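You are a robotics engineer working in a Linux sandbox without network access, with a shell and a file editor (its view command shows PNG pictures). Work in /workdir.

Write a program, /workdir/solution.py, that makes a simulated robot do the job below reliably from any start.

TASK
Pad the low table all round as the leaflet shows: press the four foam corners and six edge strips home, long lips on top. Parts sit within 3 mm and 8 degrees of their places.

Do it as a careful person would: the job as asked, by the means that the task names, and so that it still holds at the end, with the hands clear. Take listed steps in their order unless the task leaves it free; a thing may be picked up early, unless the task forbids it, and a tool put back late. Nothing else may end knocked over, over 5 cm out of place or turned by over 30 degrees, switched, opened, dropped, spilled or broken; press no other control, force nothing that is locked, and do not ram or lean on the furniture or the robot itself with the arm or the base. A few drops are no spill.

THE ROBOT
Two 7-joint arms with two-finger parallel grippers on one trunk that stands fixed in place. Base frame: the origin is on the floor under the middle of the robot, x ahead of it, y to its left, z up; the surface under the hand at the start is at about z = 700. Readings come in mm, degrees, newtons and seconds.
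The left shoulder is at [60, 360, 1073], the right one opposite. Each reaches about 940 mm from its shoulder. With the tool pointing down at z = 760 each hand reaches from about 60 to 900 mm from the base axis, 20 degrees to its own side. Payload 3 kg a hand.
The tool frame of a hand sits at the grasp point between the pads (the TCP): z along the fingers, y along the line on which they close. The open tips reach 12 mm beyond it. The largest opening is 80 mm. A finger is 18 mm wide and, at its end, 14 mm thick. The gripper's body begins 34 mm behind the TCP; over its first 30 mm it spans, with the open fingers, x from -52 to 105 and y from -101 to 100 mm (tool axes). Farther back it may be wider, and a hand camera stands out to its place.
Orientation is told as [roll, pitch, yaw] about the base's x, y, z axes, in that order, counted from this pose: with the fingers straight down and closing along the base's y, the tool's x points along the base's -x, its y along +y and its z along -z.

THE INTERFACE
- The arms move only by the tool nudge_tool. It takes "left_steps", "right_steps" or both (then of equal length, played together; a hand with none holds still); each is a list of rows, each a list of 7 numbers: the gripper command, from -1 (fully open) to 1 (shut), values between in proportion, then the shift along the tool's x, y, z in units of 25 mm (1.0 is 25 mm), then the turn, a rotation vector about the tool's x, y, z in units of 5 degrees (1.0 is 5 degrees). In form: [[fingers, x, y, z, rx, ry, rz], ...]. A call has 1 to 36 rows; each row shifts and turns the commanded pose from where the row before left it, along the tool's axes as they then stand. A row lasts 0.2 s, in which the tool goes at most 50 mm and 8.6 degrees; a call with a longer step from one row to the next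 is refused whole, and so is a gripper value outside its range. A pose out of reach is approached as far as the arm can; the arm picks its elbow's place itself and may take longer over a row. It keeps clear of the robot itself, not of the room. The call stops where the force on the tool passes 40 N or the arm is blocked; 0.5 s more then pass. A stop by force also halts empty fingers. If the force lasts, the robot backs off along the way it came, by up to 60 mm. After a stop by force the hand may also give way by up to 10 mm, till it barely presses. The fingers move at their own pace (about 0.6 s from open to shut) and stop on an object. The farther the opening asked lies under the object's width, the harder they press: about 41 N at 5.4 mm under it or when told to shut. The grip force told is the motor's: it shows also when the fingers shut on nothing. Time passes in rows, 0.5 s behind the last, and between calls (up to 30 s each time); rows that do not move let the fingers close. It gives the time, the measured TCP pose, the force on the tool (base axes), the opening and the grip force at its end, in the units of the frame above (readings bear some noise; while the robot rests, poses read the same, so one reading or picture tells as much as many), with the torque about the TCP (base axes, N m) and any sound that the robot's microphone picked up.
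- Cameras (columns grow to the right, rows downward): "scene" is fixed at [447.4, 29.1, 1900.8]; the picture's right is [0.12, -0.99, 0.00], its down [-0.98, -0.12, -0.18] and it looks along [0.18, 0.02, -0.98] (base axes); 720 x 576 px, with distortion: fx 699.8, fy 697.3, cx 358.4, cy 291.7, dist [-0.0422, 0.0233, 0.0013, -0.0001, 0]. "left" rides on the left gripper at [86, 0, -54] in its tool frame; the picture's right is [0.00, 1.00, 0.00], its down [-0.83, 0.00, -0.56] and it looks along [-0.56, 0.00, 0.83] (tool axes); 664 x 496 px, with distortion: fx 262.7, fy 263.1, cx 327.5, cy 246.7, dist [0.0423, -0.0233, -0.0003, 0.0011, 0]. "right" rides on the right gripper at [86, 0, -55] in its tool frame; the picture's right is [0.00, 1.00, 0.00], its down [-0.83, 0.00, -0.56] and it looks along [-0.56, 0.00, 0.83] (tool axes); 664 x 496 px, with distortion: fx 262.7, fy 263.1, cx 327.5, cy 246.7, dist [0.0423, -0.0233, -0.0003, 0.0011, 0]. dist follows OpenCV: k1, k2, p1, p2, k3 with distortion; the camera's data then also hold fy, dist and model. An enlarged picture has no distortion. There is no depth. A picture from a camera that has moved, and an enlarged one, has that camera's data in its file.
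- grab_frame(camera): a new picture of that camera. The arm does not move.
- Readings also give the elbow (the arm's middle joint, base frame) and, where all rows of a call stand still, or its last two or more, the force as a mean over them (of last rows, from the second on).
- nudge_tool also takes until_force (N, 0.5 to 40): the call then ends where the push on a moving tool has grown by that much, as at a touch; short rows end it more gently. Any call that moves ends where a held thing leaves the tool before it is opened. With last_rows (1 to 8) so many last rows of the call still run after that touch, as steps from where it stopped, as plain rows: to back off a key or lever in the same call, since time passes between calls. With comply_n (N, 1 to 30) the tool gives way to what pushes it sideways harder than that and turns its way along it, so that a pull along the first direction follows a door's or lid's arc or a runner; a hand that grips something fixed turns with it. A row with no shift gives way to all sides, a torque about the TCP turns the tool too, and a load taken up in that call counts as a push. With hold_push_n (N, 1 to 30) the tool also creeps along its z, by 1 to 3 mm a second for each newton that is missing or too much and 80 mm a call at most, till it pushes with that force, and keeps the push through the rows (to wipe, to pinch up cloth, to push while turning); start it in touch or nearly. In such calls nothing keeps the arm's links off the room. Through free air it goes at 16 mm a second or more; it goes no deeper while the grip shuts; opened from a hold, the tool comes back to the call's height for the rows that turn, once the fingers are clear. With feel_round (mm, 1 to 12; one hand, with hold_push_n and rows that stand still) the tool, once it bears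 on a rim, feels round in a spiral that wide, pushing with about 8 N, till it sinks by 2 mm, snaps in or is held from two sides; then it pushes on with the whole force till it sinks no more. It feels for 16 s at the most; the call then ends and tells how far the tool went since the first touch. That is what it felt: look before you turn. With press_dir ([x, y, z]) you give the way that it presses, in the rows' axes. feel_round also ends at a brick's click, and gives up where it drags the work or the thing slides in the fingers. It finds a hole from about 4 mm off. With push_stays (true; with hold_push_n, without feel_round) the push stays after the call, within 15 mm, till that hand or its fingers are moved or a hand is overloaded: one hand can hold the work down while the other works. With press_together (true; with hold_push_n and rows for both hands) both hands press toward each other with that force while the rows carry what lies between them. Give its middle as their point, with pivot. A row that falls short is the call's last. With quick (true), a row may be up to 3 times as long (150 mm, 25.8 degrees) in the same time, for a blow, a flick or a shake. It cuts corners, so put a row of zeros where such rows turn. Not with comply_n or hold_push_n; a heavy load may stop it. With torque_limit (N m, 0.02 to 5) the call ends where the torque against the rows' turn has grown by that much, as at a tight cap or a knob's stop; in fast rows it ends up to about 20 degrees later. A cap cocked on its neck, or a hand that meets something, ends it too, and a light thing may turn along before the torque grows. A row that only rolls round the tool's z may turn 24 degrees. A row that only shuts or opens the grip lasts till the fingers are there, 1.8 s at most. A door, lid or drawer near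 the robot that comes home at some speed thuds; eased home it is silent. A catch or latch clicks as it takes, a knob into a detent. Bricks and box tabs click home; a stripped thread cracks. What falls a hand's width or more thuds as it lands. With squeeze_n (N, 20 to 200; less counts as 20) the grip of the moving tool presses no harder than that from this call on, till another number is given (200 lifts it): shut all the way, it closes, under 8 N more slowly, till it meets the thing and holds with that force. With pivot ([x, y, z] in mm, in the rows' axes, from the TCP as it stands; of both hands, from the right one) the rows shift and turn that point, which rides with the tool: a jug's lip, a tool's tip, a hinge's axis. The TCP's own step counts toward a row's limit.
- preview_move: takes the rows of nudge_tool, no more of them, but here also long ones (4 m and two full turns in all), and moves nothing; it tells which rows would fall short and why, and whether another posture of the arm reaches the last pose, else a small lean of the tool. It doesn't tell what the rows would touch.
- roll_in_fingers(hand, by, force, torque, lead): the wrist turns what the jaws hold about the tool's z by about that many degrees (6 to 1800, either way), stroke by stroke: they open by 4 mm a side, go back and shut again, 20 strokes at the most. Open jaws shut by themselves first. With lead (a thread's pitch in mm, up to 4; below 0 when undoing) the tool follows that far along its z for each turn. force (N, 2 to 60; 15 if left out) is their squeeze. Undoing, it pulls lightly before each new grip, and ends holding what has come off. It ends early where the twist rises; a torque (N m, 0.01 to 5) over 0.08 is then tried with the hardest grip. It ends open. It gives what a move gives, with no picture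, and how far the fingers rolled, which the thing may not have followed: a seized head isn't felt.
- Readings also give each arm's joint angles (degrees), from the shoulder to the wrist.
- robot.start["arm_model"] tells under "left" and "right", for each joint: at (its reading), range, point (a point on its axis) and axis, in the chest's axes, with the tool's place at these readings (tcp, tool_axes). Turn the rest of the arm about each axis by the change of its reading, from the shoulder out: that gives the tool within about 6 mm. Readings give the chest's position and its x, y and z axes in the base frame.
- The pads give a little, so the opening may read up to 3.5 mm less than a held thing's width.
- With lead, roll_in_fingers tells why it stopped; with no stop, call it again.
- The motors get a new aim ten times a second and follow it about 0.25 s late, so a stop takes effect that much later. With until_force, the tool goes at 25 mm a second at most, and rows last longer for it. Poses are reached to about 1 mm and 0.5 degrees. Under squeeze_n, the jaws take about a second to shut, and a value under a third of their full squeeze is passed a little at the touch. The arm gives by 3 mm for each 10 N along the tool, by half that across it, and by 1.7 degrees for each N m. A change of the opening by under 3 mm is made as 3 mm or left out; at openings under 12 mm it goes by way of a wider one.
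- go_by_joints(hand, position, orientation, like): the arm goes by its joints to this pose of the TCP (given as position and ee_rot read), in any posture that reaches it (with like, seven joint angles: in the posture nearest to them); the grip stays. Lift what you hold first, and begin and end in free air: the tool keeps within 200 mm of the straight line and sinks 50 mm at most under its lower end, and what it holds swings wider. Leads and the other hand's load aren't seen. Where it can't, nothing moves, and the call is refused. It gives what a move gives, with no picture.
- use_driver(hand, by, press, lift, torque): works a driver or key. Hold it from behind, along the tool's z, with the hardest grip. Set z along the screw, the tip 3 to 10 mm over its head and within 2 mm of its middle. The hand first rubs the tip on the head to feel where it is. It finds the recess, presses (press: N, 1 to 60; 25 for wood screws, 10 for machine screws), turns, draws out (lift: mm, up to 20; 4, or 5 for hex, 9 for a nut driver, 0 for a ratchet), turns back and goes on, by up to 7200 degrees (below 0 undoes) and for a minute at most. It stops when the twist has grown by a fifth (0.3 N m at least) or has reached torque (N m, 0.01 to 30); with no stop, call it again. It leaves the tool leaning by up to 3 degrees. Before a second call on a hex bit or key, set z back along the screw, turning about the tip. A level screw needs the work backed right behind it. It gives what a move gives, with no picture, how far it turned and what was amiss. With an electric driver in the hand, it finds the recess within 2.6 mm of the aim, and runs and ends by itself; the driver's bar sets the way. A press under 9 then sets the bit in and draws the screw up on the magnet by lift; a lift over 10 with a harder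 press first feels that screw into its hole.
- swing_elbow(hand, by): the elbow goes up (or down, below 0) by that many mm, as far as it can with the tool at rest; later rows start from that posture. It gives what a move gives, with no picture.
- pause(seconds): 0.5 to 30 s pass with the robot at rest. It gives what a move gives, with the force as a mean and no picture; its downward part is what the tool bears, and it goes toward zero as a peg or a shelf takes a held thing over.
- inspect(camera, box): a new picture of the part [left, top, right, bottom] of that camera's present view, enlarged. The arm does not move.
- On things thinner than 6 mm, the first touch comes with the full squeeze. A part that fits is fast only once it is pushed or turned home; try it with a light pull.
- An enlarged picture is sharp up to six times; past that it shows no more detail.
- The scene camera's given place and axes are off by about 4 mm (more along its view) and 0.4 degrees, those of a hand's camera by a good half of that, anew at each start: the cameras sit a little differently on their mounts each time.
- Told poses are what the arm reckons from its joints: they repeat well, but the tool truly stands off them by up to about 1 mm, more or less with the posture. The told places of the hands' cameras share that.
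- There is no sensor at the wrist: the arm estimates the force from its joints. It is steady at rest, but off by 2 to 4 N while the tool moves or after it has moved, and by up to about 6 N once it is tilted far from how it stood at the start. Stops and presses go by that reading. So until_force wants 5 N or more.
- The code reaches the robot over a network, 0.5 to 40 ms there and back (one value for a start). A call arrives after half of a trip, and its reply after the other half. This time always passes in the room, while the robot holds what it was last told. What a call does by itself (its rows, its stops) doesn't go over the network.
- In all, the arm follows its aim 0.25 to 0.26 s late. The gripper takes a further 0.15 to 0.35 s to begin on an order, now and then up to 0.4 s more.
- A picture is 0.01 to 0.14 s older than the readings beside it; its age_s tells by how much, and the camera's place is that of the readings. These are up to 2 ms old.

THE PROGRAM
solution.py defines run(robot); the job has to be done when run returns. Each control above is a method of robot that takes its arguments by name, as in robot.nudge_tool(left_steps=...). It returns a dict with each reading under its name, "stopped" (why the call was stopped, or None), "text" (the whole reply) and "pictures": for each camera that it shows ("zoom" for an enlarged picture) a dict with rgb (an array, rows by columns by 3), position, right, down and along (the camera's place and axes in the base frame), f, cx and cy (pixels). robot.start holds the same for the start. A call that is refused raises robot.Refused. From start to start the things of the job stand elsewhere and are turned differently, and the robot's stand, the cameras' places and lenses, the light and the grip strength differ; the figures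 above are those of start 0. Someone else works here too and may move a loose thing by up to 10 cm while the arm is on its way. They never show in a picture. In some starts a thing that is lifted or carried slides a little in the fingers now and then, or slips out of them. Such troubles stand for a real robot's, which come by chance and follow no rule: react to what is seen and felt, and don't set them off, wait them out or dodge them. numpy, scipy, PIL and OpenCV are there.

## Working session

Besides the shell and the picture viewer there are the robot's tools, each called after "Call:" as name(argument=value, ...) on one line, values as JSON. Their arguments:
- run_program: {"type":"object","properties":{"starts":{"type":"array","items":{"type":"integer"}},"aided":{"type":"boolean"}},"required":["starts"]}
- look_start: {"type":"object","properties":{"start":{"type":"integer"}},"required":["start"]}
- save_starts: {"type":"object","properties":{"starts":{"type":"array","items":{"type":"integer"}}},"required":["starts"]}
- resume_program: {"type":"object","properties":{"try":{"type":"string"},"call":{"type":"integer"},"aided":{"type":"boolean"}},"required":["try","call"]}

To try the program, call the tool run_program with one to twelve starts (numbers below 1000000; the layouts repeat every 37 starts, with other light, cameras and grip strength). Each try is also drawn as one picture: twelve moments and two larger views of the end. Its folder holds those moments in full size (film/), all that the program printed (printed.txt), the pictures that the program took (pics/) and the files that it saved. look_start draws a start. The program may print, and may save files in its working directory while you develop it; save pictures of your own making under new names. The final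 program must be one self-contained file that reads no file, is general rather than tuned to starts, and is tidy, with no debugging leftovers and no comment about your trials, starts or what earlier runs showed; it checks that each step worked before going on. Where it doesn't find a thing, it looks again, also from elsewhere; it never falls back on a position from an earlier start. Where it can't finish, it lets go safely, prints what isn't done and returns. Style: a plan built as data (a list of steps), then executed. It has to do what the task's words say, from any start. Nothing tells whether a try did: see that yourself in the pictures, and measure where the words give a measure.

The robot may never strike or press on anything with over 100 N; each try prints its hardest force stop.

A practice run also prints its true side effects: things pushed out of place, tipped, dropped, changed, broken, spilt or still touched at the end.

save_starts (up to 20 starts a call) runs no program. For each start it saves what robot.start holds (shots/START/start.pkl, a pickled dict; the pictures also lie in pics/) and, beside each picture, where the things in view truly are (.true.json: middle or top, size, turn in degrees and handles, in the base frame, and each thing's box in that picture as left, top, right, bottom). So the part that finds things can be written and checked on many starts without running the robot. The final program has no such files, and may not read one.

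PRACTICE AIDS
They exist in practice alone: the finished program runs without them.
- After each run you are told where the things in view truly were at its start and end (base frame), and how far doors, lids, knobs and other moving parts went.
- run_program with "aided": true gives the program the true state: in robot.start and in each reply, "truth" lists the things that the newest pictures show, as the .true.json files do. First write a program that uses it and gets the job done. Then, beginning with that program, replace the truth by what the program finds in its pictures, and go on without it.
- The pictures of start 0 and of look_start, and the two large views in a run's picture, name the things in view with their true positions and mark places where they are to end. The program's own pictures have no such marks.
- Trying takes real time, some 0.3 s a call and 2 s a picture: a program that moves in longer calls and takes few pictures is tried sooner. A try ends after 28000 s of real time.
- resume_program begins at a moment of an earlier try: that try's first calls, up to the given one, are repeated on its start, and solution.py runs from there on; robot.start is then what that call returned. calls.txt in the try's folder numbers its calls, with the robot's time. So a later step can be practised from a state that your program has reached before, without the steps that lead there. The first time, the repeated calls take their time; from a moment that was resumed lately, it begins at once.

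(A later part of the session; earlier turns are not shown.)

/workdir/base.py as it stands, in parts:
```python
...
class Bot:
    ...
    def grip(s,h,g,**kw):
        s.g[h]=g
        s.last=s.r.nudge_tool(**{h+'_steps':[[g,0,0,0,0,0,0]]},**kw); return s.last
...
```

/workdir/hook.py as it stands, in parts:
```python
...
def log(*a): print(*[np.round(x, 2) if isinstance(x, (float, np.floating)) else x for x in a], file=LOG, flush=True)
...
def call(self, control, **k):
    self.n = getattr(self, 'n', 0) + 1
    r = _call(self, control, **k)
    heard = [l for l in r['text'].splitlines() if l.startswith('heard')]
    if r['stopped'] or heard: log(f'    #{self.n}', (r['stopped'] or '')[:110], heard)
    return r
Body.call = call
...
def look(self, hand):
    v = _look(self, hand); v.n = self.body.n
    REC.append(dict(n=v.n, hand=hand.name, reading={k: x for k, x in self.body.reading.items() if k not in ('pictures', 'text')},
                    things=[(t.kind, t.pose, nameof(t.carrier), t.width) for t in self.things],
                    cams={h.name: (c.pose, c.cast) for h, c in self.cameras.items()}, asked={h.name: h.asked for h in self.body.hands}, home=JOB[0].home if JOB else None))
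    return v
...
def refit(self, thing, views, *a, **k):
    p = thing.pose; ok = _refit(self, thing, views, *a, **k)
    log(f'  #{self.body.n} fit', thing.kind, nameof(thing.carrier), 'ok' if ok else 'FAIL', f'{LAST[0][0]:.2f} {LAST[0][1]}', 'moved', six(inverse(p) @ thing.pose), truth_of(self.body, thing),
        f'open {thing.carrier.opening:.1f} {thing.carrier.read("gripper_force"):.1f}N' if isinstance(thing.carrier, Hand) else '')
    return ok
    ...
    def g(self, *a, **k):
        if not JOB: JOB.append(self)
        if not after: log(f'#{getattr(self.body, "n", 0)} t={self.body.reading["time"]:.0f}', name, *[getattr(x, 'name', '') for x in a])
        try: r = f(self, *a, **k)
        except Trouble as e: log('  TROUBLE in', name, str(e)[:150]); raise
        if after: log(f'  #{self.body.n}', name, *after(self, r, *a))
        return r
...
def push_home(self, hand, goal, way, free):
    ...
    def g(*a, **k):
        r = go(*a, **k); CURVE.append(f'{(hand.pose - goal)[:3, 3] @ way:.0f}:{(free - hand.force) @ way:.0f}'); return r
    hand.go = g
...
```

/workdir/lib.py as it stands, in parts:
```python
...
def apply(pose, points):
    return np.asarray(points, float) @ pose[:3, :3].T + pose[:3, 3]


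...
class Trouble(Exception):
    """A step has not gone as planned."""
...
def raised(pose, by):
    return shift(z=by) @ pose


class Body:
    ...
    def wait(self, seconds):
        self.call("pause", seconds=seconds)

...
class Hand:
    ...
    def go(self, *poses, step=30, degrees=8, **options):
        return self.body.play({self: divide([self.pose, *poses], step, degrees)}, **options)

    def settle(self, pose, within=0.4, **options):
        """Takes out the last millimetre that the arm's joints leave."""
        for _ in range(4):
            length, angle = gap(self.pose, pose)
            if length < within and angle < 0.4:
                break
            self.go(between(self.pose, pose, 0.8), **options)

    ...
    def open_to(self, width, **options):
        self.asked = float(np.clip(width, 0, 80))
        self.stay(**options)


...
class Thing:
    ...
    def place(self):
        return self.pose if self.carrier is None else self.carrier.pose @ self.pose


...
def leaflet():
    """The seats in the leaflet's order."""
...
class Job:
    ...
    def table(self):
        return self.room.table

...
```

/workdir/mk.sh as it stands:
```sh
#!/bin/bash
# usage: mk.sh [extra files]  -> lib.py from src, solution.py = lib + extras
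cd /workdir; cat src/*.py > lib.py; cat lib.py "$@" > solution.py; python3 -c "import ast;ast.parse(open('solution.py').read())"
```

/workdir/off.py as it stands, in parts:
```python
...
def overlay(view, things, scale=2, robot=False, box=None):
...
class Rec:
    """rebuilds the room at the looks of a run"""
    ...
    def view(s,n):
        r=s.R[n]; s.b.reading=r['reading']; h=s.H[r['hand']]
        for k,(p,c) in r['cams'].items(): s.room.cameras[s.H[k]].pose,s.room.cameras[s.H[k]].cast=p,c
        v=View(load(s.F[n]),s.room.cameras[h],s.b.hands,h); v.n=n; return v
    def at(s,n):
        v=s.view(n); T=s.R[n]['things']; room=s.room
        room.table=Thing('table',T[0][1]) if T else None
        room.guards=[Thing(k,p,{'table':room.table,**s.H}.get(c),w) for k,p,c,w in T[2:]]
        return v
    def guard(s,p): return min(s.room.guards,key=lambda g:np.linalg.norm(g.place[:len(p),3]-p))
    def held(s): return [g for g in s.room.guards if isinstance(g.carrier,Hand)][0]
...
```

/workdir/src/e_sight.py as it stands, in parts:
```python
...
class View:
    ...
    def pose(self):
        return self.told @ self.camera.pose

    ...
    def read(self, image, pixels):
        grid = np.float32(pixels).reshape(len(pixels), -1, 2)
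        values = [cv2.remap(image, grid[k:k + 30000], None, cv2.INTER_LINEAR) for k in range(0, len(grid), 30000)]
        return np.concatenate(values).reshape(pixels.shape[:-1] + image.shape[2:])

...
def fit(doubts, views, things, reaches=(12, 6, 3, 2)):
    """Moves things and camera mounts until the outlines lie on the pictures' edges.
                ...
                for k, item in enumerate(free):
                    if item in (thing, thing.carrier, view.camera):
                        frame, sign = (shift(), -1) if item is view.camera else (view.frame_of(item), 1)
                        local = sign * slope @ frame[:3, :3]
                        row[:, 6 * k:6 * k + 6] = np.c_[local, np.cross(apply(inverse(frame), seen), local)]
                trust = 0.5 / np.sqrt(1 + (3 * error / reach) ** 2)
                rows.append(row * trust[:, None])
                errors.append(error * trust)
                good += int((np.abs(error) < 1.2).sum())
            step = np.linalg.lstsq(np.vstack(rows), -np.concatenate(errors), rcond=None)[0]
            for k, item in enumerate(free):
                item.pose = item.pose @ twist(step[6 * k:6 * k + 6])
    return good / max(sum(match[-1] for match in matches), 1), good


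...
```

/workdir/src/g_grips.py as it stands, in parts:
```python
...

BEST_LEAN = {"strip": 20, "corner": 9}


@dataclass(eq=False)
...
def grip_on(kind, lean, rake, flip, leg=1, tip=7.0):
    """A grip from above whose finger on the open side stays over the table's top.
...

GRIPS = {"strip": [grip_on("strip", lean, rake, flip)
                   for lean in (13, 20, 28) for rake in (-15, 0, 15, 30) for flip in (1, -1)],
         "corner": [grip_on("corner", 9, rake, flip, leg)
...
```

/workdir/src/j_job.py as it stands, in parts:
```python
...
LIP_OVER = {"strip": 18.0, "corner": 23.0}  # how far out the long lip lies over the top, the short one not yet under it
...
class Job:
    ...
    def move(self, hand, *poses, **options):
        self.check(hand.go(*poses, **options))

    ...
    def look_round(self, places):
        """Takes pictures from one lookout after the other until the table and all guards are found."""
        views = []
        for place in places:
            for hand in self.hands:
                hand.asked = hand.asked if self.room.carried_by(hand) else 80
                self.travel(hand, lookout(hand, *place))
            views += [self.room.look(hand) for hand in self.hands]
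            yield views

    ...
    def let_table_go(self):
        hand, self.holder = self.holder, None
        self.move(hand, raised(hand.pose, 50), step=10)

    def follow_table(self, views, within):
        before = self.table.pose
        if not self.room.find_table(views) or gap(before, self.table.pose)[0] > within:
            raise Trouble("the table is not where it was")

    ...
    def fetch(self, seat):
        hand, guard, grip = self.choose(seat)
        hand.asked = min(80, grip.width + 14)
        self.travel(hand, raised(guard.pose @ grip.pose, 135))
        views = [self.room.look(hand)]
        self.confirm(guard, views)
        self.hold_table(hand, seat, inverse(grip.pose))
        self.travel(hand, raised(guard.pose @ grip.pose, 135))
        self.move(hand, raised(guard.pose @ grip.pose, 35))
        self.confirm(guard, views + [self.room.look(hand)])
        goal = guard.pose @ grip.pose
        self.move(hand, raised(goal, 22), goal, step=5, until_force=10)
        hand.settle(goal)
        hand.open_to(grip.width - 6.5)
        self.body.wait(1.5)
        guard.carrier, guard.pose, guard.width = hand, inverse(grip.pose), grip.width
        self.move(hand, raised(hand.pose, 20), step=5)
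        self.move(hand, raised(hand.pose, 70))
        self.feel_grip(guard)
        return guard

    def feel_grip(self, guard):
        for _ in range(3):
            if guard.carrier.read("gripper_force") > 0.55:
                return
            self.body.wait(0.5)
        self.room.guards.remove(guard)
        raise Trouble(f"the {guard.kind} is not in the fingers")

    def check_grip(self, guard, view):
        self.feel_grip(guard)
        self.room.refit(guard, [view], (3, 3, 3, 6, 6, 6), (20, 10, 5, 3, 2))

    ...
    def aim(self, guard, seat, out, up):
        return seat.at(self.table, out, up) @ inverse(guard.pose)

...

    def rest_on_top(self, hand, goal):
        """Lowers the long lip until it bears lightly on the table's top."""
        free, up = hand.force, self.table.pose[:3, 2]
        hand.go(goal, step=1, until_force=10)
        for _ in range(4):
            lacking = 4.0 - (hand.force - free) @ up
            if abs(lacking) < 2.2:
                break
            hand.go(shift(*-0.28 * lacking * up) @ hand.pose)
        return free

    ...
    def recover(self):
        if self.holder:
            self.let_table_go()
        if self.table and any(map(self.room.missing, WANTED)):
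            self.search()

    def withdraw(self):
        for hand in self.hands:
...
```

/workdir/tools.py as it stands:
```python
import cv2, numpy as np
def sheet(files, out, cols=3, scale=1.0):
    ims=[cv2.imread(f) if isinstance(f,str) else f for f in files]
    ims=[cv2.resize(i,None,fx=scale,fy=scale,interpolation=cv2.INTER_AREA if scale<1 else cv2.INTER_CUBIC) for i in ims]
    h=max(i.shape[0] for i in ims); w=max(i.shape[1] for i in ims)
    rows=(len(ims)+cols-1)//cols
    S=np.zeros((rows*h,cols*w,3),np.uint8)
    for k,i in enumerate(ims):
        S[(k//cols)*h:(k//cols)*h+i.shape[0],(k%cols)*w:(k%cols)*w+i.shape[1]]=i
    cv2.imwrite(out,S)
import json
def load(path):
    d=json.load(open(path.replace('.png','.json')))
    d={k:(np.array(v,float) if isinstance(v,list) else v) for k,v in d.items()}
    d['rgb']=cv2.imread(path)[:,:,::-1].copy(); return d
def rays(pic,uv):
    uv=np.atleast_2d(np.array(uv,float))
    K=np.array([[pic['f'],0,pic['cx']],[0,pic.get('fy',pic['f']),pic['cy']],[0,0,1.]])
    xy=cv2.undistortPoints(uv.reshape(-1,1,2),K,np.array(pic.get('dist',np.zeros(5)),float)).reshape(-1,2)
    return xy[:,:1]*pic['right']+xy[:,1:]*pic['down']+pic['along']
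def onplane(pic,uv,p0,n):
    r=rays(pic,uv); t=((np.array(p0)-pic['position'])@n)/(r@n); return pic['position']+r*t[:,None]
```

View /workdir/pics/a.png

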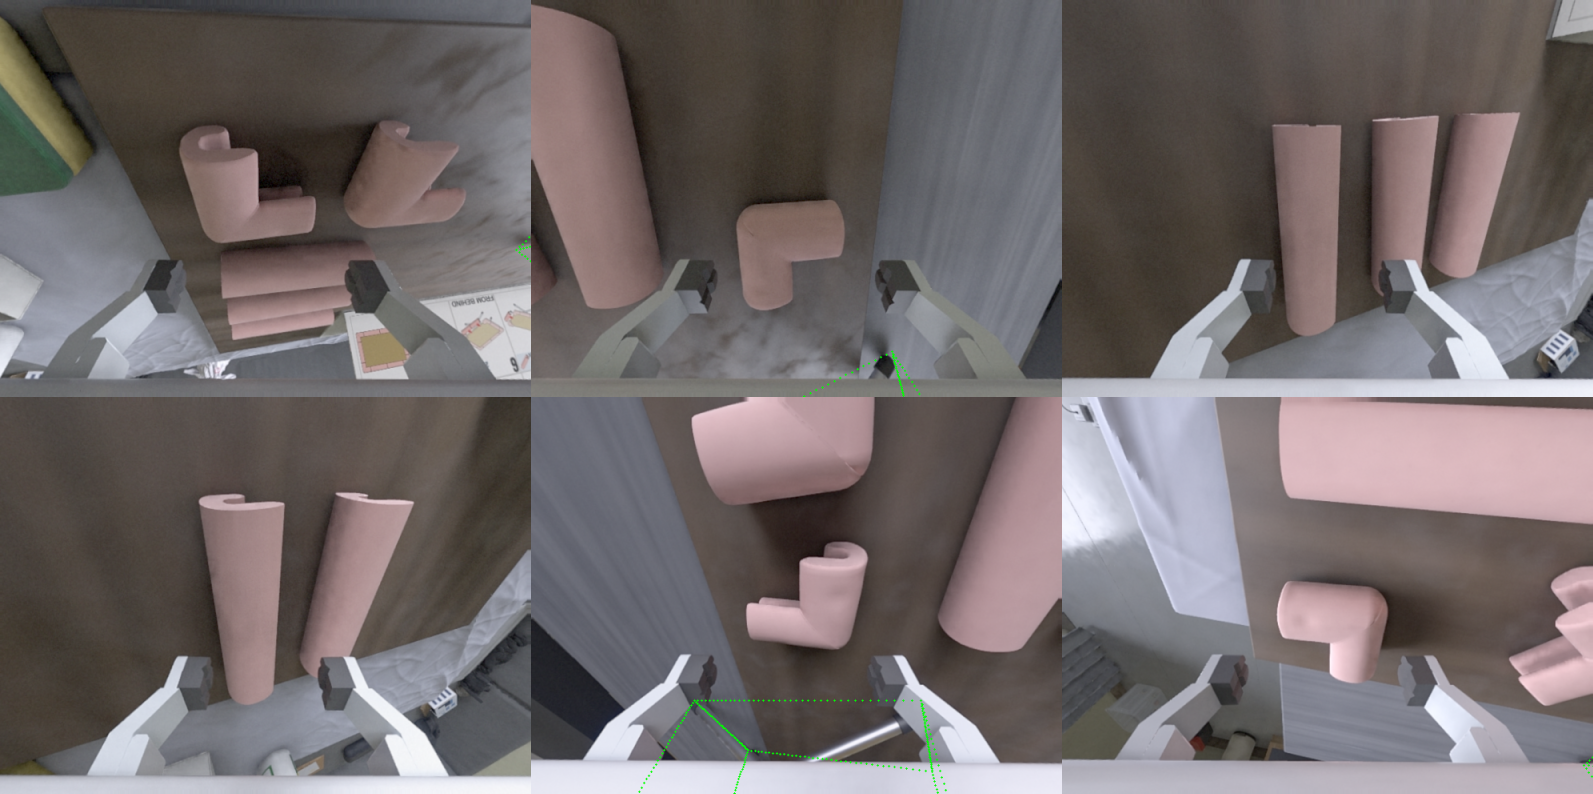

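```bash
cd /workdir; cat dev.py; cat > t19.py <<'EOF'
from off import *
import sys
def truth(r,n,name,p):
    c=[t for t in r.R[n]['reading']['truth'] if name in t['name'] and 'size' in t]
    return min(c,key=lambda t:np.linalg.norm(np.array(t['centre'])-p))
for run in ('runs/023_start22','runs/023_start36'):
    r=Rec(run); N=sorted(r.R); seqs=[]; cur=[]
    for n in N:
        if any(c in('left','right') for _,_,c,_ in r.R[n]['things']): cur.append(n)
        elif cur: seqs.append((cur,n)); cur=[]
    print(run,[ (n,np.round(truth(r,n,'table',0)['centre'],1),truth(r,n,'table',0)['tilt']) for n in N[4::9] if any('table' in t['name'] for t in r.R[n]['reading']['truth'])])
    for variant,doubt in (('loose',(10,10,5,3,3,5)),('mid',(4,4,1.5,.5,.5,1.5)),('tight',(3,3,.5,.15,.15,1)),('vt',(2,2,.2,.05,.05,.5))):
        T=None
        for seq,after in seqs:
            if len(seq)<5: continue
            r.at(after); seated=[g for g in r.room.guards if g.carrier is r.room.table]
            r.at(seq[0]); g=r.held(); seat=min([s for s in leaflet() if s.kind==g.kind],key=lambda s:np.linalg.norm(s.at(r.room.table)[:3,3]-g.place[:3,3]))
            if T is None: T=r.room.table.pose
            views=[r.view(n) for n in seq]; r.at(seq[-1]); table=r.room.table; table.pose=T
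            sh=fit({table:doubt},views,r.room.things,(12,6,3,2))
            S=seat.at(table); t=truth(r,after,g.kind,S[:3,3]); g=r.held(); tg=truth(r,seq[-1],g.kind,g.place[:3,3])
            tt=truth(r,after,'table',0)
            print(variant,seq[0],g.kind,'%.2f'%sh[0],'seat err',(S[:3,3]-t['centre'])@S[:3,:3],'guard err',(g.place[:3,3]-tg['centre'])@S[:3,:3],'table',(apply(table.pose,(0,0,-67.2))-tt['centre'])@table.pose[:3,:3],'tilt %.1f'%np.degrees(np.arccos(table.pose[2,2])))
            T=table.pose
EOF
python3 t19.py
```

```text
# ---- dev helpers
import pickle
np.set_printoptions(precision=1, suppress=True, linewidth=200)
LOG = None
def log(*a):
    global LOG
    LOG = LOG or open('log.txt', 'w')
    print(*[np.round(x, 2) if isinstance(x, (float, np.floating)) else x for x in a], file=LOG, flush=True)
def near(truth, name, p):
    c = [t for t in truth if name in t['name']]
    return min(c, key=lambda t: np.linalg.norm(np.array(t['centre'][:len(p)]) - p)) if c else None
def brief(t): return None if t is None else (t['centre'], t.get('yaw'), t.get('tilt'))
def true_part(t):
    a = t['yaw'] + 90 if 'corner' in t['name'] else (t['yaw'] + 180) % 180 - 90
    return shift(*t['centre']) @ turn('z', a)
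def true_table(t): return shift(*t['centre']) @ turn('z', t['yaw']) @ shift(z=67.2)
def xgrasp(kind, tau, flip, w, h, leg=1):
    G = turn('y', -tau) @ turn('z', -90 * flip) @ FINGERS_DOWN
    c = turn('y', -tau)[:3, 0]; z = G[:3, 2]
    mid = np.array([0, 0, 5.]); k = (h - (mid[2] + w / 2 * c[2])) / z[2]
    G = shift(*(mid + (k - 12) * z)) @ G
    if kind == 'strip': return G
    return shift(-37.7) @ turn('z', 45 * leg) @ shift(33, -20 * leg) @ G
SHOTS = []
def shot(b, hand, tag, **more):
    pic = b.call('grab_frame', camera=hand.name if hasattr(hand, 'name') else hand)['pictures']
    r = b.reading
    SHOTS.append(dict(tag=tag, cam=list(pic)[0], reading={k: v for k, v in r.items() if k != 'pictures'}, **more))
    pickle.dump(SHOTS, open('shots.pkl', 'wb'))
    return list(pic.values())[0]
def stop(b): return (b.reading['stopped'] or '')[:60], b.sounds[-2:]
def xtravel(hand, goal, cruise=980, other=None):
    for way in routes(hand, goal, cruise):
        J = follow(hand.arm, way, hand.joints)
        if J is None: continue
        o = hand.body.other(hand)
        if room_between(hand.arm, J, o.arm, o.joints).min() < 12: continue
        if not hand.body.play({hand: way}): raise Trouble(hand.body.reading['stopped'])
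        return
    raise Trouble('no route')
def xhome(hand):
    xtravel(hand, shift(480, 420 * hand.arm.side, 1080) @ turn('z', -65 * hand.arm.side) @ FINGERS_DOWN)
def xhold(holder, pusher, T, seat, poses):
    J, c = pusher.arm.reach(poses)
    cand = []
    for x in (-120, -80, -40, 0, 40, 80, 120):
        for yaw in range(0, 360, 30):
            for lean in (0, 12, 24):
                p = apply(T, (x, 0, 5.8))
                cand.append((shift(*p) @ turn('z', yaw) @ turn('y', lean) @ FINGERS_DOWN @ shift(z=-12), abs(np.cross(p - seat[:3, 3], seat[:3, 0])[2]), lean))
    H, ch = holder.arm.reach([c[0] for c in cand])
    room = room_between(holder.arm, H, pusher.arm, J)
    cost = ch + np.array([(c[1] / 40) ** 2 + (c[2] / 30) ** 2 for c in cand]) + (np.maximum(60 - room, 0) / 30) ** 2
    k = np.argmin(cost); log('hold', apply(inverse(T), cand[k][0][:3, 3]), 'off', cand[k][1], 'lean', cand[k][2], 'room', room[k])
    return cand[k][0]
def xpress(holder, H, force=28):
    holder.asked = 0
    xtravel(holder, raised(H, 40)); holder.go(raised(H, 12)); f0 = holder.force
    holder.go(raised(H, -20), step=5, until_force=8)
    for _ in range(4):
        missing = force - (holder.force - f0)[2]
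        if missing < 3: break
        holder.go(raised(holder.pose, -missing * 0.25), step=3)
    log('held', holder.force - f0, holder.pose[:3, 3], H[:3, 3])
def xrel(b, kind, seat_in_table):
    tb = near(b.reading['truth'], 'table', [600, 0]); T = true_table(tb); S = T @ seat_in_table
    t = near(b.reading['truth'], kind, S[:3, 3])
    return apply(inverse(S), t['centre']), t['yaw'], t['tilt'], 'T', brief(tb)
def zoom(b, hand, P, half=60):
    cam = hand.pose @ shift(86, 0, -54) @ turn('y', -34) @ turn('z', 90)
    q = apply(inverse(cam), P); u, v = 329 + 262 * q[0] / q[2], 247 + 262 * q[1] / q[2]
    u = np.clip(u, half, 664 - half); v = np.clip(v, half * .75, 496 - half * .75)
    b.call('inspect', camera=hand.name, box=[int(u - half), int(v - half * .75), int(u + half), int(v + half * .75)])

ARM_MODEL = {'left': {'at': [6.41, -5.38, 4.72, 115.33, 0.48, 70.02, 10.96], 'range': [[-164.0, 164.0], [-99.0, 99.0], [-164.0, 164.0], [6.0, 174.0], [-164.0, 164.0], [-33.0, 179.0], [-209.0, 119.0]], 'point': [[60.0, 360.0, 0.0], [60.0, 360.0, 0.0], [30.6, 363.3, 314.6], [111.2, 347.4, 322.3], [493.0, 272.9, 268.7], [493.0, 272.9, 268.7], [579.4, 256.1, 161.7]], 'axis': [[0.0, 0.0, -1.0], [0.1116, 0.9938, 0.0], [0.0931, -0.0105, -0.9956], [0.1927, 0.9812, 0.0077], [-0.9227, 0.1785, 0.3416], [0.1899, 0.9818, -0.0002], [0.0, 0.0002, 1.0]], 'slides': [0.0, 0.0, 0.0, 0.0, 0.0, 0.0, 0.0], 'tcp': [579.4, 256.1, 61.7], 'tool_axes': [[-1.0, -0.0002, 0.0], [-0.0002, 1.0, -0.0002], [0.0, -0.0002, -1.0]]}, 'right': {'at': [1.54, -5.35, 2.44, 117.15, 0.15, 68.14, 3.88], 'range': [[-164.0, 164.0], [-99.0, 99.0], [-164.0, 164.0], [6.0, 174.0], [-164.0, 164.0], [-33.0, 179.0], [-209.0, 119.0]], 'point': [[60.0, -360.0, 0.0], [60.0, -360.0, 0.0], [30.5, -360.8, 314.6], [112.5, -355.1, 322.3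], [498.8, -328.6, 256.3], [498.8, -328.6, 256.3], [586.7, -322.7, 149.4]], 'axis': [[0.0, 0.0, 1.0], [-0.0268, 0.9996, 0.0], [-0.0932, -0.0025, 0.9956], [-0.0692, 0.9976, -0.004], [0.9264, 0.0627, -0.3714], [-0.0682, 0.9977, -0.0016], [0.0011, -0.0015, -1.0]], 'slides': [0.0, 0.0, 0.0, 0.0, 0.0, 0.0, 0.0], 'tcp': [586.8, -322.9, 49.4], 'tool_axes': [[-1.0, -0.0005, -0.0011], [-0.0005, 1.0, -0.0015], [0.0011, -0.0015, -1.0]]}}
def looking(eye, yaw, pitch):
    return shift(*eye) @ turn('z', yaw) @ turn('y', pitch) @ FINGERS_DOWN @ shift(-86, 0, 54)
runs/023_start22 [(12, array([547.,  56., 780.]), 3), (72, array([547.,  56., 780.]), 3), (124, array([547.,  57., 780.]), 3), (181, array([547.,  57., 780.]), 3), (247, array([547.,  58., 780.]), 3)]
loose 31 corner 0.79 seat err [-0.5 -0.2  1.1] guard err [-2.4 -1.2  0.6] table [ 2.2 -0.6 -3.1] tilt 4.5
loose 84 corner 0.95 seat err [-1.5 -1.6  3.3] guard err [ 0.5 -1.7  0.1] table [-0.8 -1.9  1.7] tilt 3.2
loose 135 strip 0.74 seat err [-0.3 -0.5  1.6] guard err [-1.  -0.4  1.3] table [ 0.4 -0.7  1.5] tilt 3.1
loose 192 strip 0.77 seat err [-2.4 -0.9  1.5] guard err [-0.   0.1  1.8] table [-1.  -2.1  1.2] tilt 3.1
mid 31 corner 0.77 seat err [-0.4  0.   1.5] guard err [-2.4 -1.2  0.6] table [ 0.8 -0.6  0.9] tilt 3.3
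mid 84 corner 0.95 seat err [-1.8 -2.9  2.2] guard err [ 0.5 -1.7  0.1] table [-0.6 -1.7  1.2] tilt 3.0
mid 135 strip 0.74 seat err [-0.3 -0.5  1.6] guard err [-1.  -0.4  1.3] table [ 0.4 -0.7  1.5] tilt 3.1
mid 192 strip 0.77 seat err [-2.4 -0.9  1.5] guard err [-0.   0.1  1.8] table [-1.  -2.1  1.2] tilt 3.1
tight 31 corner 0.80 seat err [-0.3  0.4  1.7] guard err [-2.4 -1.2  0.6] table [ 0.7 -0.4  1.1] tilt 3.2
tight 84 corner 0.97 seat err [-1.1 -2.7  1.7] guard err [ 0.5 -1.7  0.1] table [-0.1 -1.   1.2] tilt 3.2
tight 135 strip 0.74 seat err [-0.3 -0.4  1.6] guard err [-1.  -0.4  1.3] table [ 0.4 -0.7  1.3] tilt 3.2
tight 192 strip 0.77 seat err [-2.5 -0.9  1.6] guard err [-0.   0.1  1.8] table [-1.  -2.2  1.2] tilt 3.1
vt 31 corner 0.80 seat err [-0.2  0.6  1.9] guard err [-2.4 -1.2  0.6] table [ 0.6 -0.3  1.2] tilt 3.2
vt 84 corner 0.96 seat err [-0.9 -2.7  1.6] guard err [ 0.5 -1.7  0.1] table [ 0.  -1.   1.2] tilt 3.2
vt 135 strip 0.74 seat err [-0.3 -0.3  1.7] guard err [-1.  -0.4  1.3] table [ 0.3 -0.7  1.3] tilt 3.2
vt 192 strip 0.78 seat err [-2.6 -0.9  1.7] guard err [-0.   0.1  1.8] table [-0.7 -2.4  1.2] tilt 3.2
runs/023_start36 [(13, array([710.,  80., 788.]), 0), (50, array([562.,  76., 781.]), 6), (102, array([562.,  76., 781.]), 6), (161, array([561.,  76., 781.]), 6), (225, array([562.,  76., 781.]), 6)]
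loose 45 corner 0.89 seat err [ 0.3  0.1 -0.3] guard err [-0.3  0.6  0.8] table [ 0.6  0.2 -0.1] tilt 6.0
loose 92 corner 0.81 seat err [-0.2 -2.2  0.8] guard err [ 1.7 -0.6  0.2] table [ 1.7 -1.   0.1] tilt 6.5
loose 155 strip 0.83 seat err [-0.4 -0.7  0.7] guard err [-1.7 -1.   2.4] table [ 0.5 -1.2  0.5] tilt 6.3
mid 45 corner 0.88 seat err [ 0.2  0.2 -0.4] guard err [-0.3  0.6  0.8] table [0.6 0.7 0.8] tilt 5.7
mid 92 corner 0.80 seat err [-0.2 -2.2  0.8] guard err [ 1.7 -0.6  0.2] table [ 1.7 -1.   0.1] tilt 6.5
mid 155 strip 0.83 seat err [-0.4 -0.7  0.6] guard err [-1.7 -1.   2.4] table [ 0.5 -1.2  0.5] tilt 6.3
tight 45 corner 0.86 seat err [ 0.1  0.6 -0.9] guard err [-0.3  0.6  0.8] table [0.4 0.9 1.1] tilt 5.8
tight 92 corner 0.78 seat err [-0.4 -2.6  0.6] guard err [ 1.7 -0.6  0.2] table [ 1.7 -1.   0.1] tilt 6.3
tight 155 strip 0.83 seat err [-0.4 -0.7  0.5] guard err [-1.7 -1.   2.4] table [ 0.5 -1.1  0.4] tilt 6.3
vt 45 corner 0.85 seat err [-0.5  1.5 -1.7] guard err [-0.3  0.6  0.8] table [0.4 0.6 0.9] tilt 5.7
vt 92 corner 0.53 seat err [-3.1 -4.1  1.1] guard err [ 1.7 -0.6  0.2] table [-0.6 -1.9  0.3] tilt 5.8
vt 155 strip 0.74 seat err [-0.1 -1.3 -0.6] guard err [-1.7 -1.   2.4] table [ 0.6 -0.7  0.1] tilt 5.9
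```

```bash
cd /workdir; cat > t18.py <<'EOF'
from off import *
r=Rec('runs/023_start22')
ims=[]
for n in (139,152,198,216):
    v=r.at(n); r.at(153 if 0 else (170 if n<170 else 236)); T=r.room.table.pose; v=r.at(n); r.room.table.pose=T
    ims+=[overlay(v,r.room.things,2,False,(120,0,540,380))]
sheet(ims,'pics/a.png',2,0.95)
EOF
python3 t18.py
```

```text
(no output)
```

View /workdir/pics/a.png

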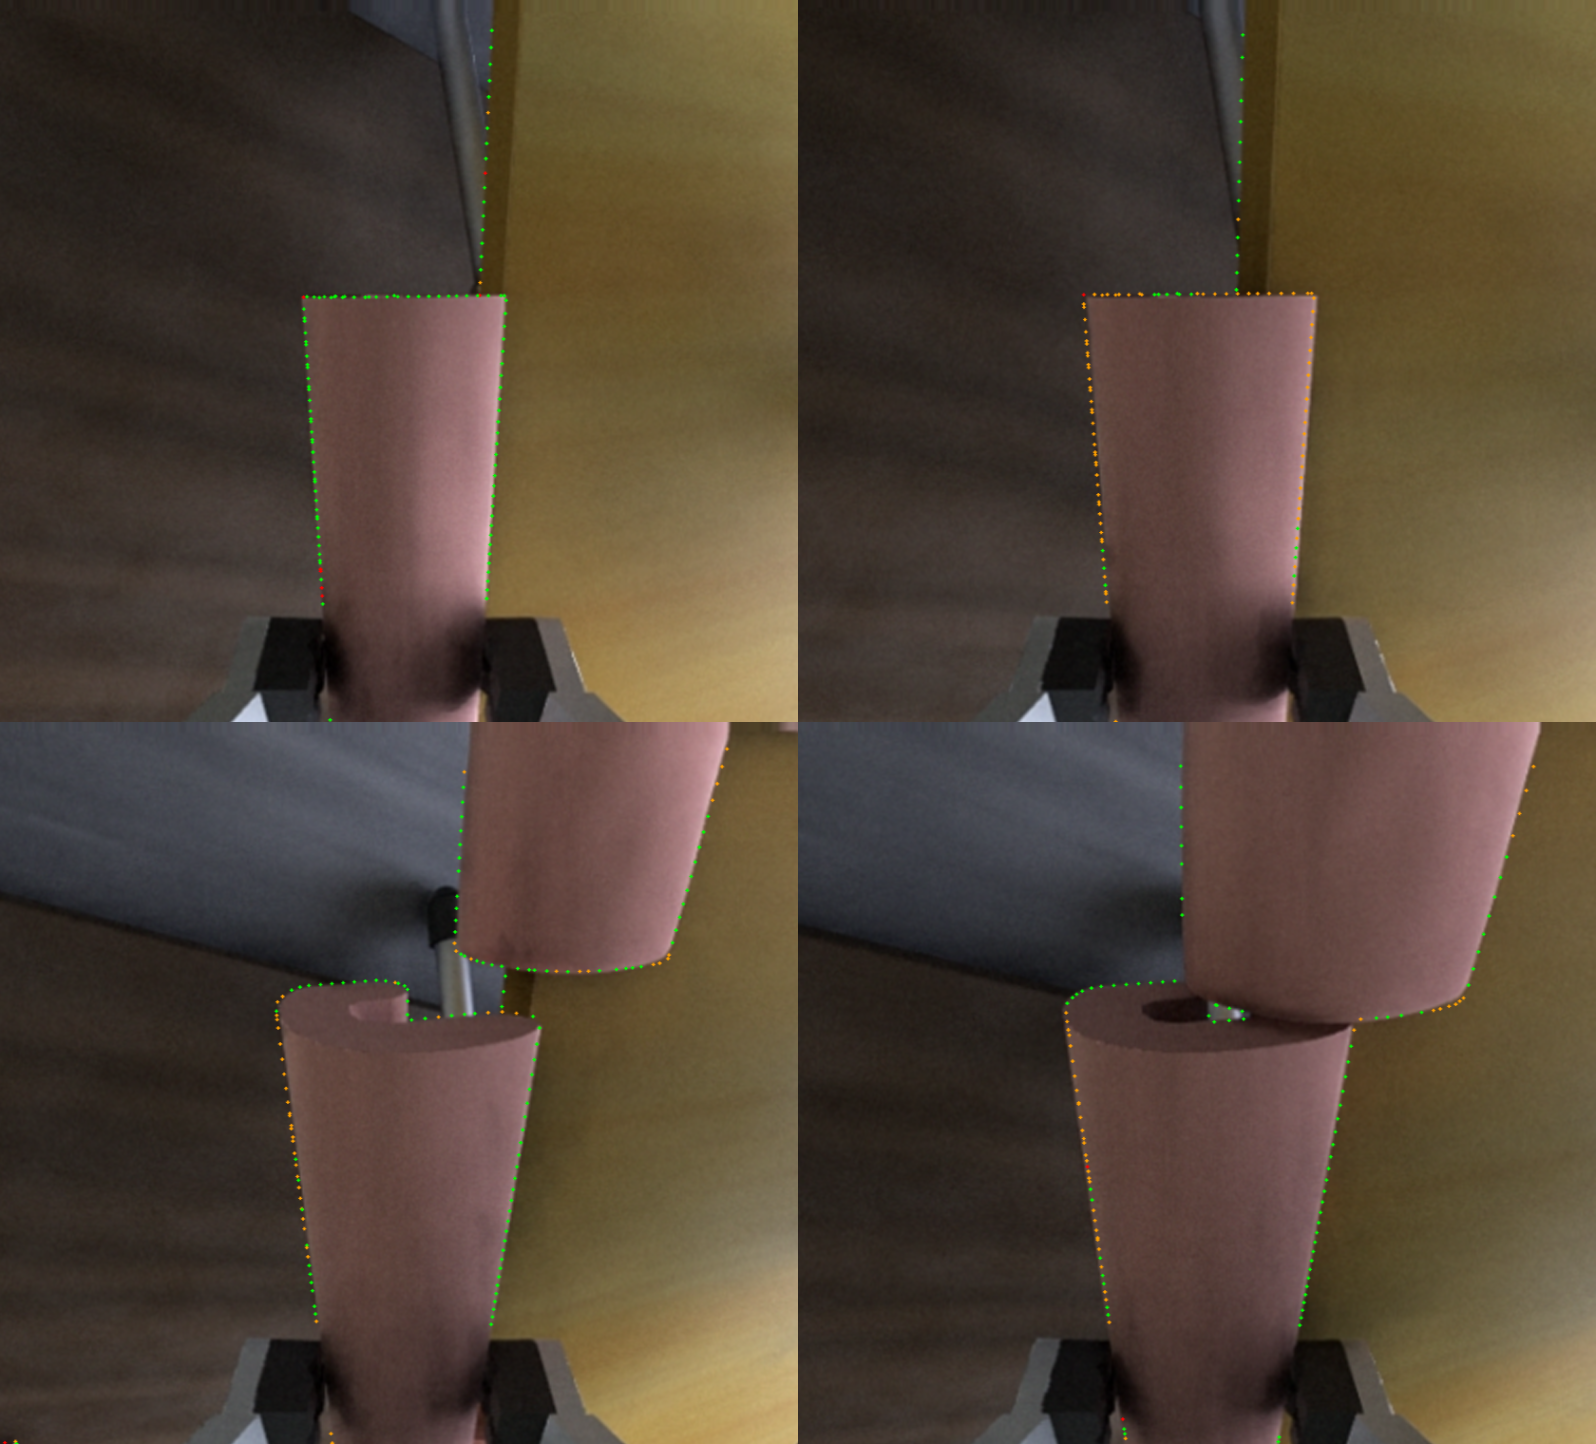

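```bash
cd /workdir; cut -c1-210 runs/024_start22/log.txt | grep -v 'None ok'; tail -5 runs/024_start22/printed.txt | cut -c1-400
```

```text
    #253 stopped in row 1 (left hand): the held thing left the tool; the commanded pose is now the measured one []
== dz 0 squeeze 6.5 open 62.4 [7.1, 8.3, 0.9, 0.5]
  #256 fit corner left ok 0.65 87 moved [ 4.1  0.1 -6.8 -3.  -1.8  0.9] err [ 0.4 -1.9  2.6] dyaw 0.8 tilt 2.8/90 open 62.4 0.5N
== dz 0 squeeze 10 open 58.9 [2.1, 2.0, 2.3, 1.8]
  #272 fit corner left ok 0.88 97 moved [-0.2  1.3  0.5  0.1  0.5  0.1] err [-1.3  1.3  0.4] dyaw 0.5 tilt 0.8/91 open 58.9 1.8N
== dz 0 squeeze 15 open 54.2 [3.6, 3.7, 3.4, 3.5]
  #288 fit corner left ok 0.81 86 moved [ 0.2  2.4  0.3  2.3 -2.7  0.7] err [-0.7  1.8 -0.1] dyaw 0.2 tilt 2.9/93 open 54.2 3.5N
== dz 0 squeeze 22 open 48.5 [7.4, 7.6, 7.5, 7.8]
  #304 fit corner left ok 0.75 79 moved [0.9 1.8 0.3 0.5 0.1 1.8] err [-0.2  1.7  0.7] dyaw 2.0 tilt 1.0/90 open 48.5 7.8N
== dz 1.5 squeeze 10 open 58.9 [1.8, 2.3, 2.2, 1.7]
  #320 fit corner left ok 0.82 94 moved [ 0.8  0.9 -0.5  0.7  1.   0.4] err [-0.6  1.9  0.3] dyaw 1.1 tilt 1.4/90 open 58.9 1.7N
== dz 1.5 squeeze 15 open 54.6 [3.8, 3.3, 4.1, 3.5]
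  #336 fit corner left ok 0.75 85 moved [-0.6  1.5  0.2  0.1  0.6  1.1] err [-0.8  1.8 -0.1] dyaw 0.7 tilt 0.8/90 open 54.6 3.5N
== dz 3 squeeze 15 open 54.6 [3.5, 4.0, 4.2, 4.3]
  #349 fit corner left ok 0.71 77 moved [0.  1.9 0.1 0.3 0.6 0.5] err [-1.   2.1  0.2] dyaw 0.2 tilt 1.3/89 open 54.6 4.3N
== dz 3 squeeze 10 open 59.0 [1.7, 1.9, 2.2, 2.4]
  #363 fit corner left ok 0.82 89 moved [ 0.6  1.1 -0.3  0.9  0.9  0.5] err [-0.8  2.  -0. ] dyaw 0.4 tilt 1.7/89 open 59.0 2.4N
    #376 stopped in row 1 (left hand): the held thing left the tool; the commanded pose is now the measured one []
== dz 1.5 squeeze 6.5 open 61.8 [1.3, 1.7, 1.3, 1.5]
  #379 fit corner left ok 0.84 97 moved [ 0.4  1.7 -0.2  0.5  1.   0.7] err [-1.6  1.7 -0.4] dyaw 0.9 tilt 1.0/90 open 61.8 1.5N
== dz 0 squeeze 6.5 open 32.2 [2.1, 1.3, 1.9, 1.7]
  #397 fit strip left ok 0.97 126 moved [-1.5  0.5  0.7 -1.  -2.4 -0.3] err [-0.2  2.   0.7] dyaw 0.3 tilt 1.1/92 open 32.2 1.7N
== dz 0 squeeze 10 open 29.6 [3.5, 3.6, 3.2, 3.6]
  #413 fit strip left ok 0.96 126 moved [-0.6 -0.9 -0.3 -0.5 -1.8 -0.1] err [-0.9  1.   1. ] dyaw 0.1 tilt 0.7/91 open 29.6 3.6N
== dz 0 squeeze 14 open 26.2 [5.8, 6.4, 6.7, 5.8]
  #429 fit strip left ok 0.91 108 moved [-1.2 -3.5  1.  -0.4 -2.5 -0.2] err [-0.4  1.   2.8] dyaw -0.6 tilt 0.9/96 open 26.2 5.8N
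== dz 1.5 squeeze 10 open 29.4 [2.7, 3.1, 2.9, 3.2]
  #445 fit strip left ok 0.85 107 moved [-1.3 -2.1  1.4 -0.3 -2.1 -0.1] err [-0.9  0.6  2.6] dyaw -0.2 tilt 1.2/95 open 29.4 3.2N
    #456 stopped in row 1 (left hand): the force on the tool passed its limit at 40 N (the readings are from after the  []
== dz 1.5 squeeze 14 open 25.8 [4.9, 5.8, 5.4, 5.1]
  #461 fit strip left ok 0.82 93 moved [-0.3 -1.3  1.8 -0.6 -6.3 -0.3] err [-0.7  0.5  3.6] dyaw -0.5 tilt 5.0/101 open 25.8 5.1N
    #472 stopped in row 1 (left hand): the force on the tool passed its limit at 40 N (the readings are from after the  []
== dz 3 squeeze 14 open 23.7 [0.7, 0.0, 0.0, 0.2]
  #477 fit strip left FAIL 0.43 61 moved [0. 0. 0. 0. 0. 0.] err [-21.4   3.7  11.5] dyaw 0.2 tilt 2.1/26 open 23.7 0.2N
  #482 fit strip None FAIL 0.44 68 moved [0. 0. 0. 0. 0. 0.] err [-18.8   3.2   6.9] dyaw 0.0 tilt 1.6/26 
```

```bash
cd /workdir; sed -n '255,272p' runs/023_start22/calls.txt | cut -c1-330; tail -12 runs/023_start22/printed.txt | cut -c1-600
```

```text
255 320.2 s nudge_tool
256 321.3 s nudge_tool
257 324.9 s nudge_tool
258 326.5 s nudge_tool
259 328.2 s nudge_tool
260 329.8 s nudge_tool
261 329.8 s grab_frame
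262 331.3 s nudge_tool
263 334.6 s nudge_tool
264 336.1 s nudge_tool
265 336.2 s grab_frame
266 337.2 s pause
267 338.3 s pause
268 339.3 s pause
269 340.2 s nudge_tool
270 342.6 s nudge_tool
271 346.3 s nudge_tool
272 346.4 s grab_frame
press on one corner of the second long side: stopped in row 16 (left hand): the held thing left the tool; the commanded pose is now the measured one
press on one corner of the second long side: the corner is not in the fingers
press on one corner of the second long side: stopped in row 2 (right hand): the force on the tool passed its limit at 40 N (the readings are from after the stop); the commanded pose is now the measured one
press on one corner of the second long side: the corner is not in the fingers
Not done: press on one corner of the second long side; press on the other corner of the second long side; press on the strip of one short side; press on the strip of the other short side; press on one strip of the second long side; press on the other strip of the second long side; put the table back; take the hands away
```

```bash
cd /workdir; python3 - <<'EOF'
import re
def sub(f,a,b):
    s=open(f).read(); assert s.count(a)==1,(f,a,s.count(a)); open(f,'w').write(s.replace(a,b))
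J='src/j_job.py'
sub('src/e_sight.py',"good += int((np.abs(error) < 1.2).sum())","good += int((np.abs(error) < np.maximum(1.2, 0.7 * view.focal[0] / seen[:, 2])).sum())")
sub('src/g_grips.py','BEST_LEAN = {"strip": 20, "corner": 9}\n','BEST_LEAN = {"strip": 20, "corner": 9}\nSQUEEZE = {"strip": 9.5, "corner": 13.0}  # how far the fingers squash the foam\n')
sub('src/g_grips.py','for lean in (13, 20, 28) for rake','for lean in (13, 20, 28) for rake')
sub('src/g_grips.py','grip_on("strip", lean, rake, flip)','grip_on("strip", lean, rake, flip, tip=6.3)')
sub(J,"hand.open_to(grip.width - 6.5)","hand.open_to(grip.width - SQUEEZE[guard.kind])")
sub(J,'''        self.move(hand, raised(hand.pose, 50), step=10)
''','''        hand.go(raised(hand.pose, 10), step=2.5)
        self.move(hand, raised(hand.pose, 40))
''')
s=open(J).read()
a=s.index("        views = []\n        for stop in ((out, 25)"); b=s.index("    def rest_on_top")
s=s[:a]+'''        views = [self.room.look(self.holder), self.room.look(hand)]
        self.check_grip(guard, views[-1])
        self.follow_table(views, 15)
        pressed = self.table.pose
        for stop in ((out, 25), (out, 2.5), (out - 11, 2.5), (LIP_OVER[seat.kind], 2.5)):
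            self.move(hand, self.aim(guard, seat, *stop), step=5 if stop[1] < 9 else 12, until_force=10)
            if stop[1] < 9:
                hand.settle(self.aim(guard, seat, *stop), until_force=10)
            views.append(self.room.look(hand))
            self.check_grip(guard, views[-1])
            self.table.pose = pressed
            if not self.room.refit(self.table, views, (4, 4, 1.5, 0.5, 0.5, 1.5)):
                raise Trouble("the table has moved")

'''+s[b:]
open(J,'w').write(s)
sub(J,'''        if self.holder:
            self.let_table_go()
        if self.table and''','''        if self.holder:
            self.let_table_go()
        for hand in self.hands:
            if not self.grips(hand):
                self.room.guards = [guard for guard in self.room.guards if guard.carrier is not hand]
        if self.table and''')
sub(J,'''    def feel_grip(self, guard):
        for _ in range(3):
            if guard.carrier.read("gripper_force") > 0.55:
                return
            self.body.wait(0.5)
        self.room.guards.remove(guard)
        raise Trouble(f"the {guard.kind} is not in the fingers")
''','''    def grips(self, hand):
        for _ in range(3):
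            if hand.read("gripper_force") > 0.7:
                return True
            self.body.wait(0.5)
        return False

    def feel_grip(self, guard):
        if not self.grips(guard.carrier):
            raise Trouble(f"the {guard.kind} is not in the fingers")
''')
sub('hook.py',"CURVE.append(f'{(hand.pose - goal)[:3, 3] @ way:.0f}:{(free - hand.force) @ way:.0f}')","CURVE.append(f'{(hand.pose - goal)[:3, 3] @ way:.0f}:{(free - hand.force) @ way:.0f}' + (f'/{hand.read(\"ft_torque\")[2]:.1f}' if (free - hand.force) @ way > 9 else ''))")
sub('hook.py',"    if r['stopped'] or heard: log(f'    #{self.n}', (r['stopped'] or '')[:110], heard)\n","    if r['stopped'] or heard: log(f'    #{self.n}', (r['stopped'] or '')[:110], heard, r['left_ft_force'], r['right_ft_force'])\n")
EOF
./mk.sh hook.py; python3 -c "import solution"; rm -f log.txt
```

```text
(no output)
```

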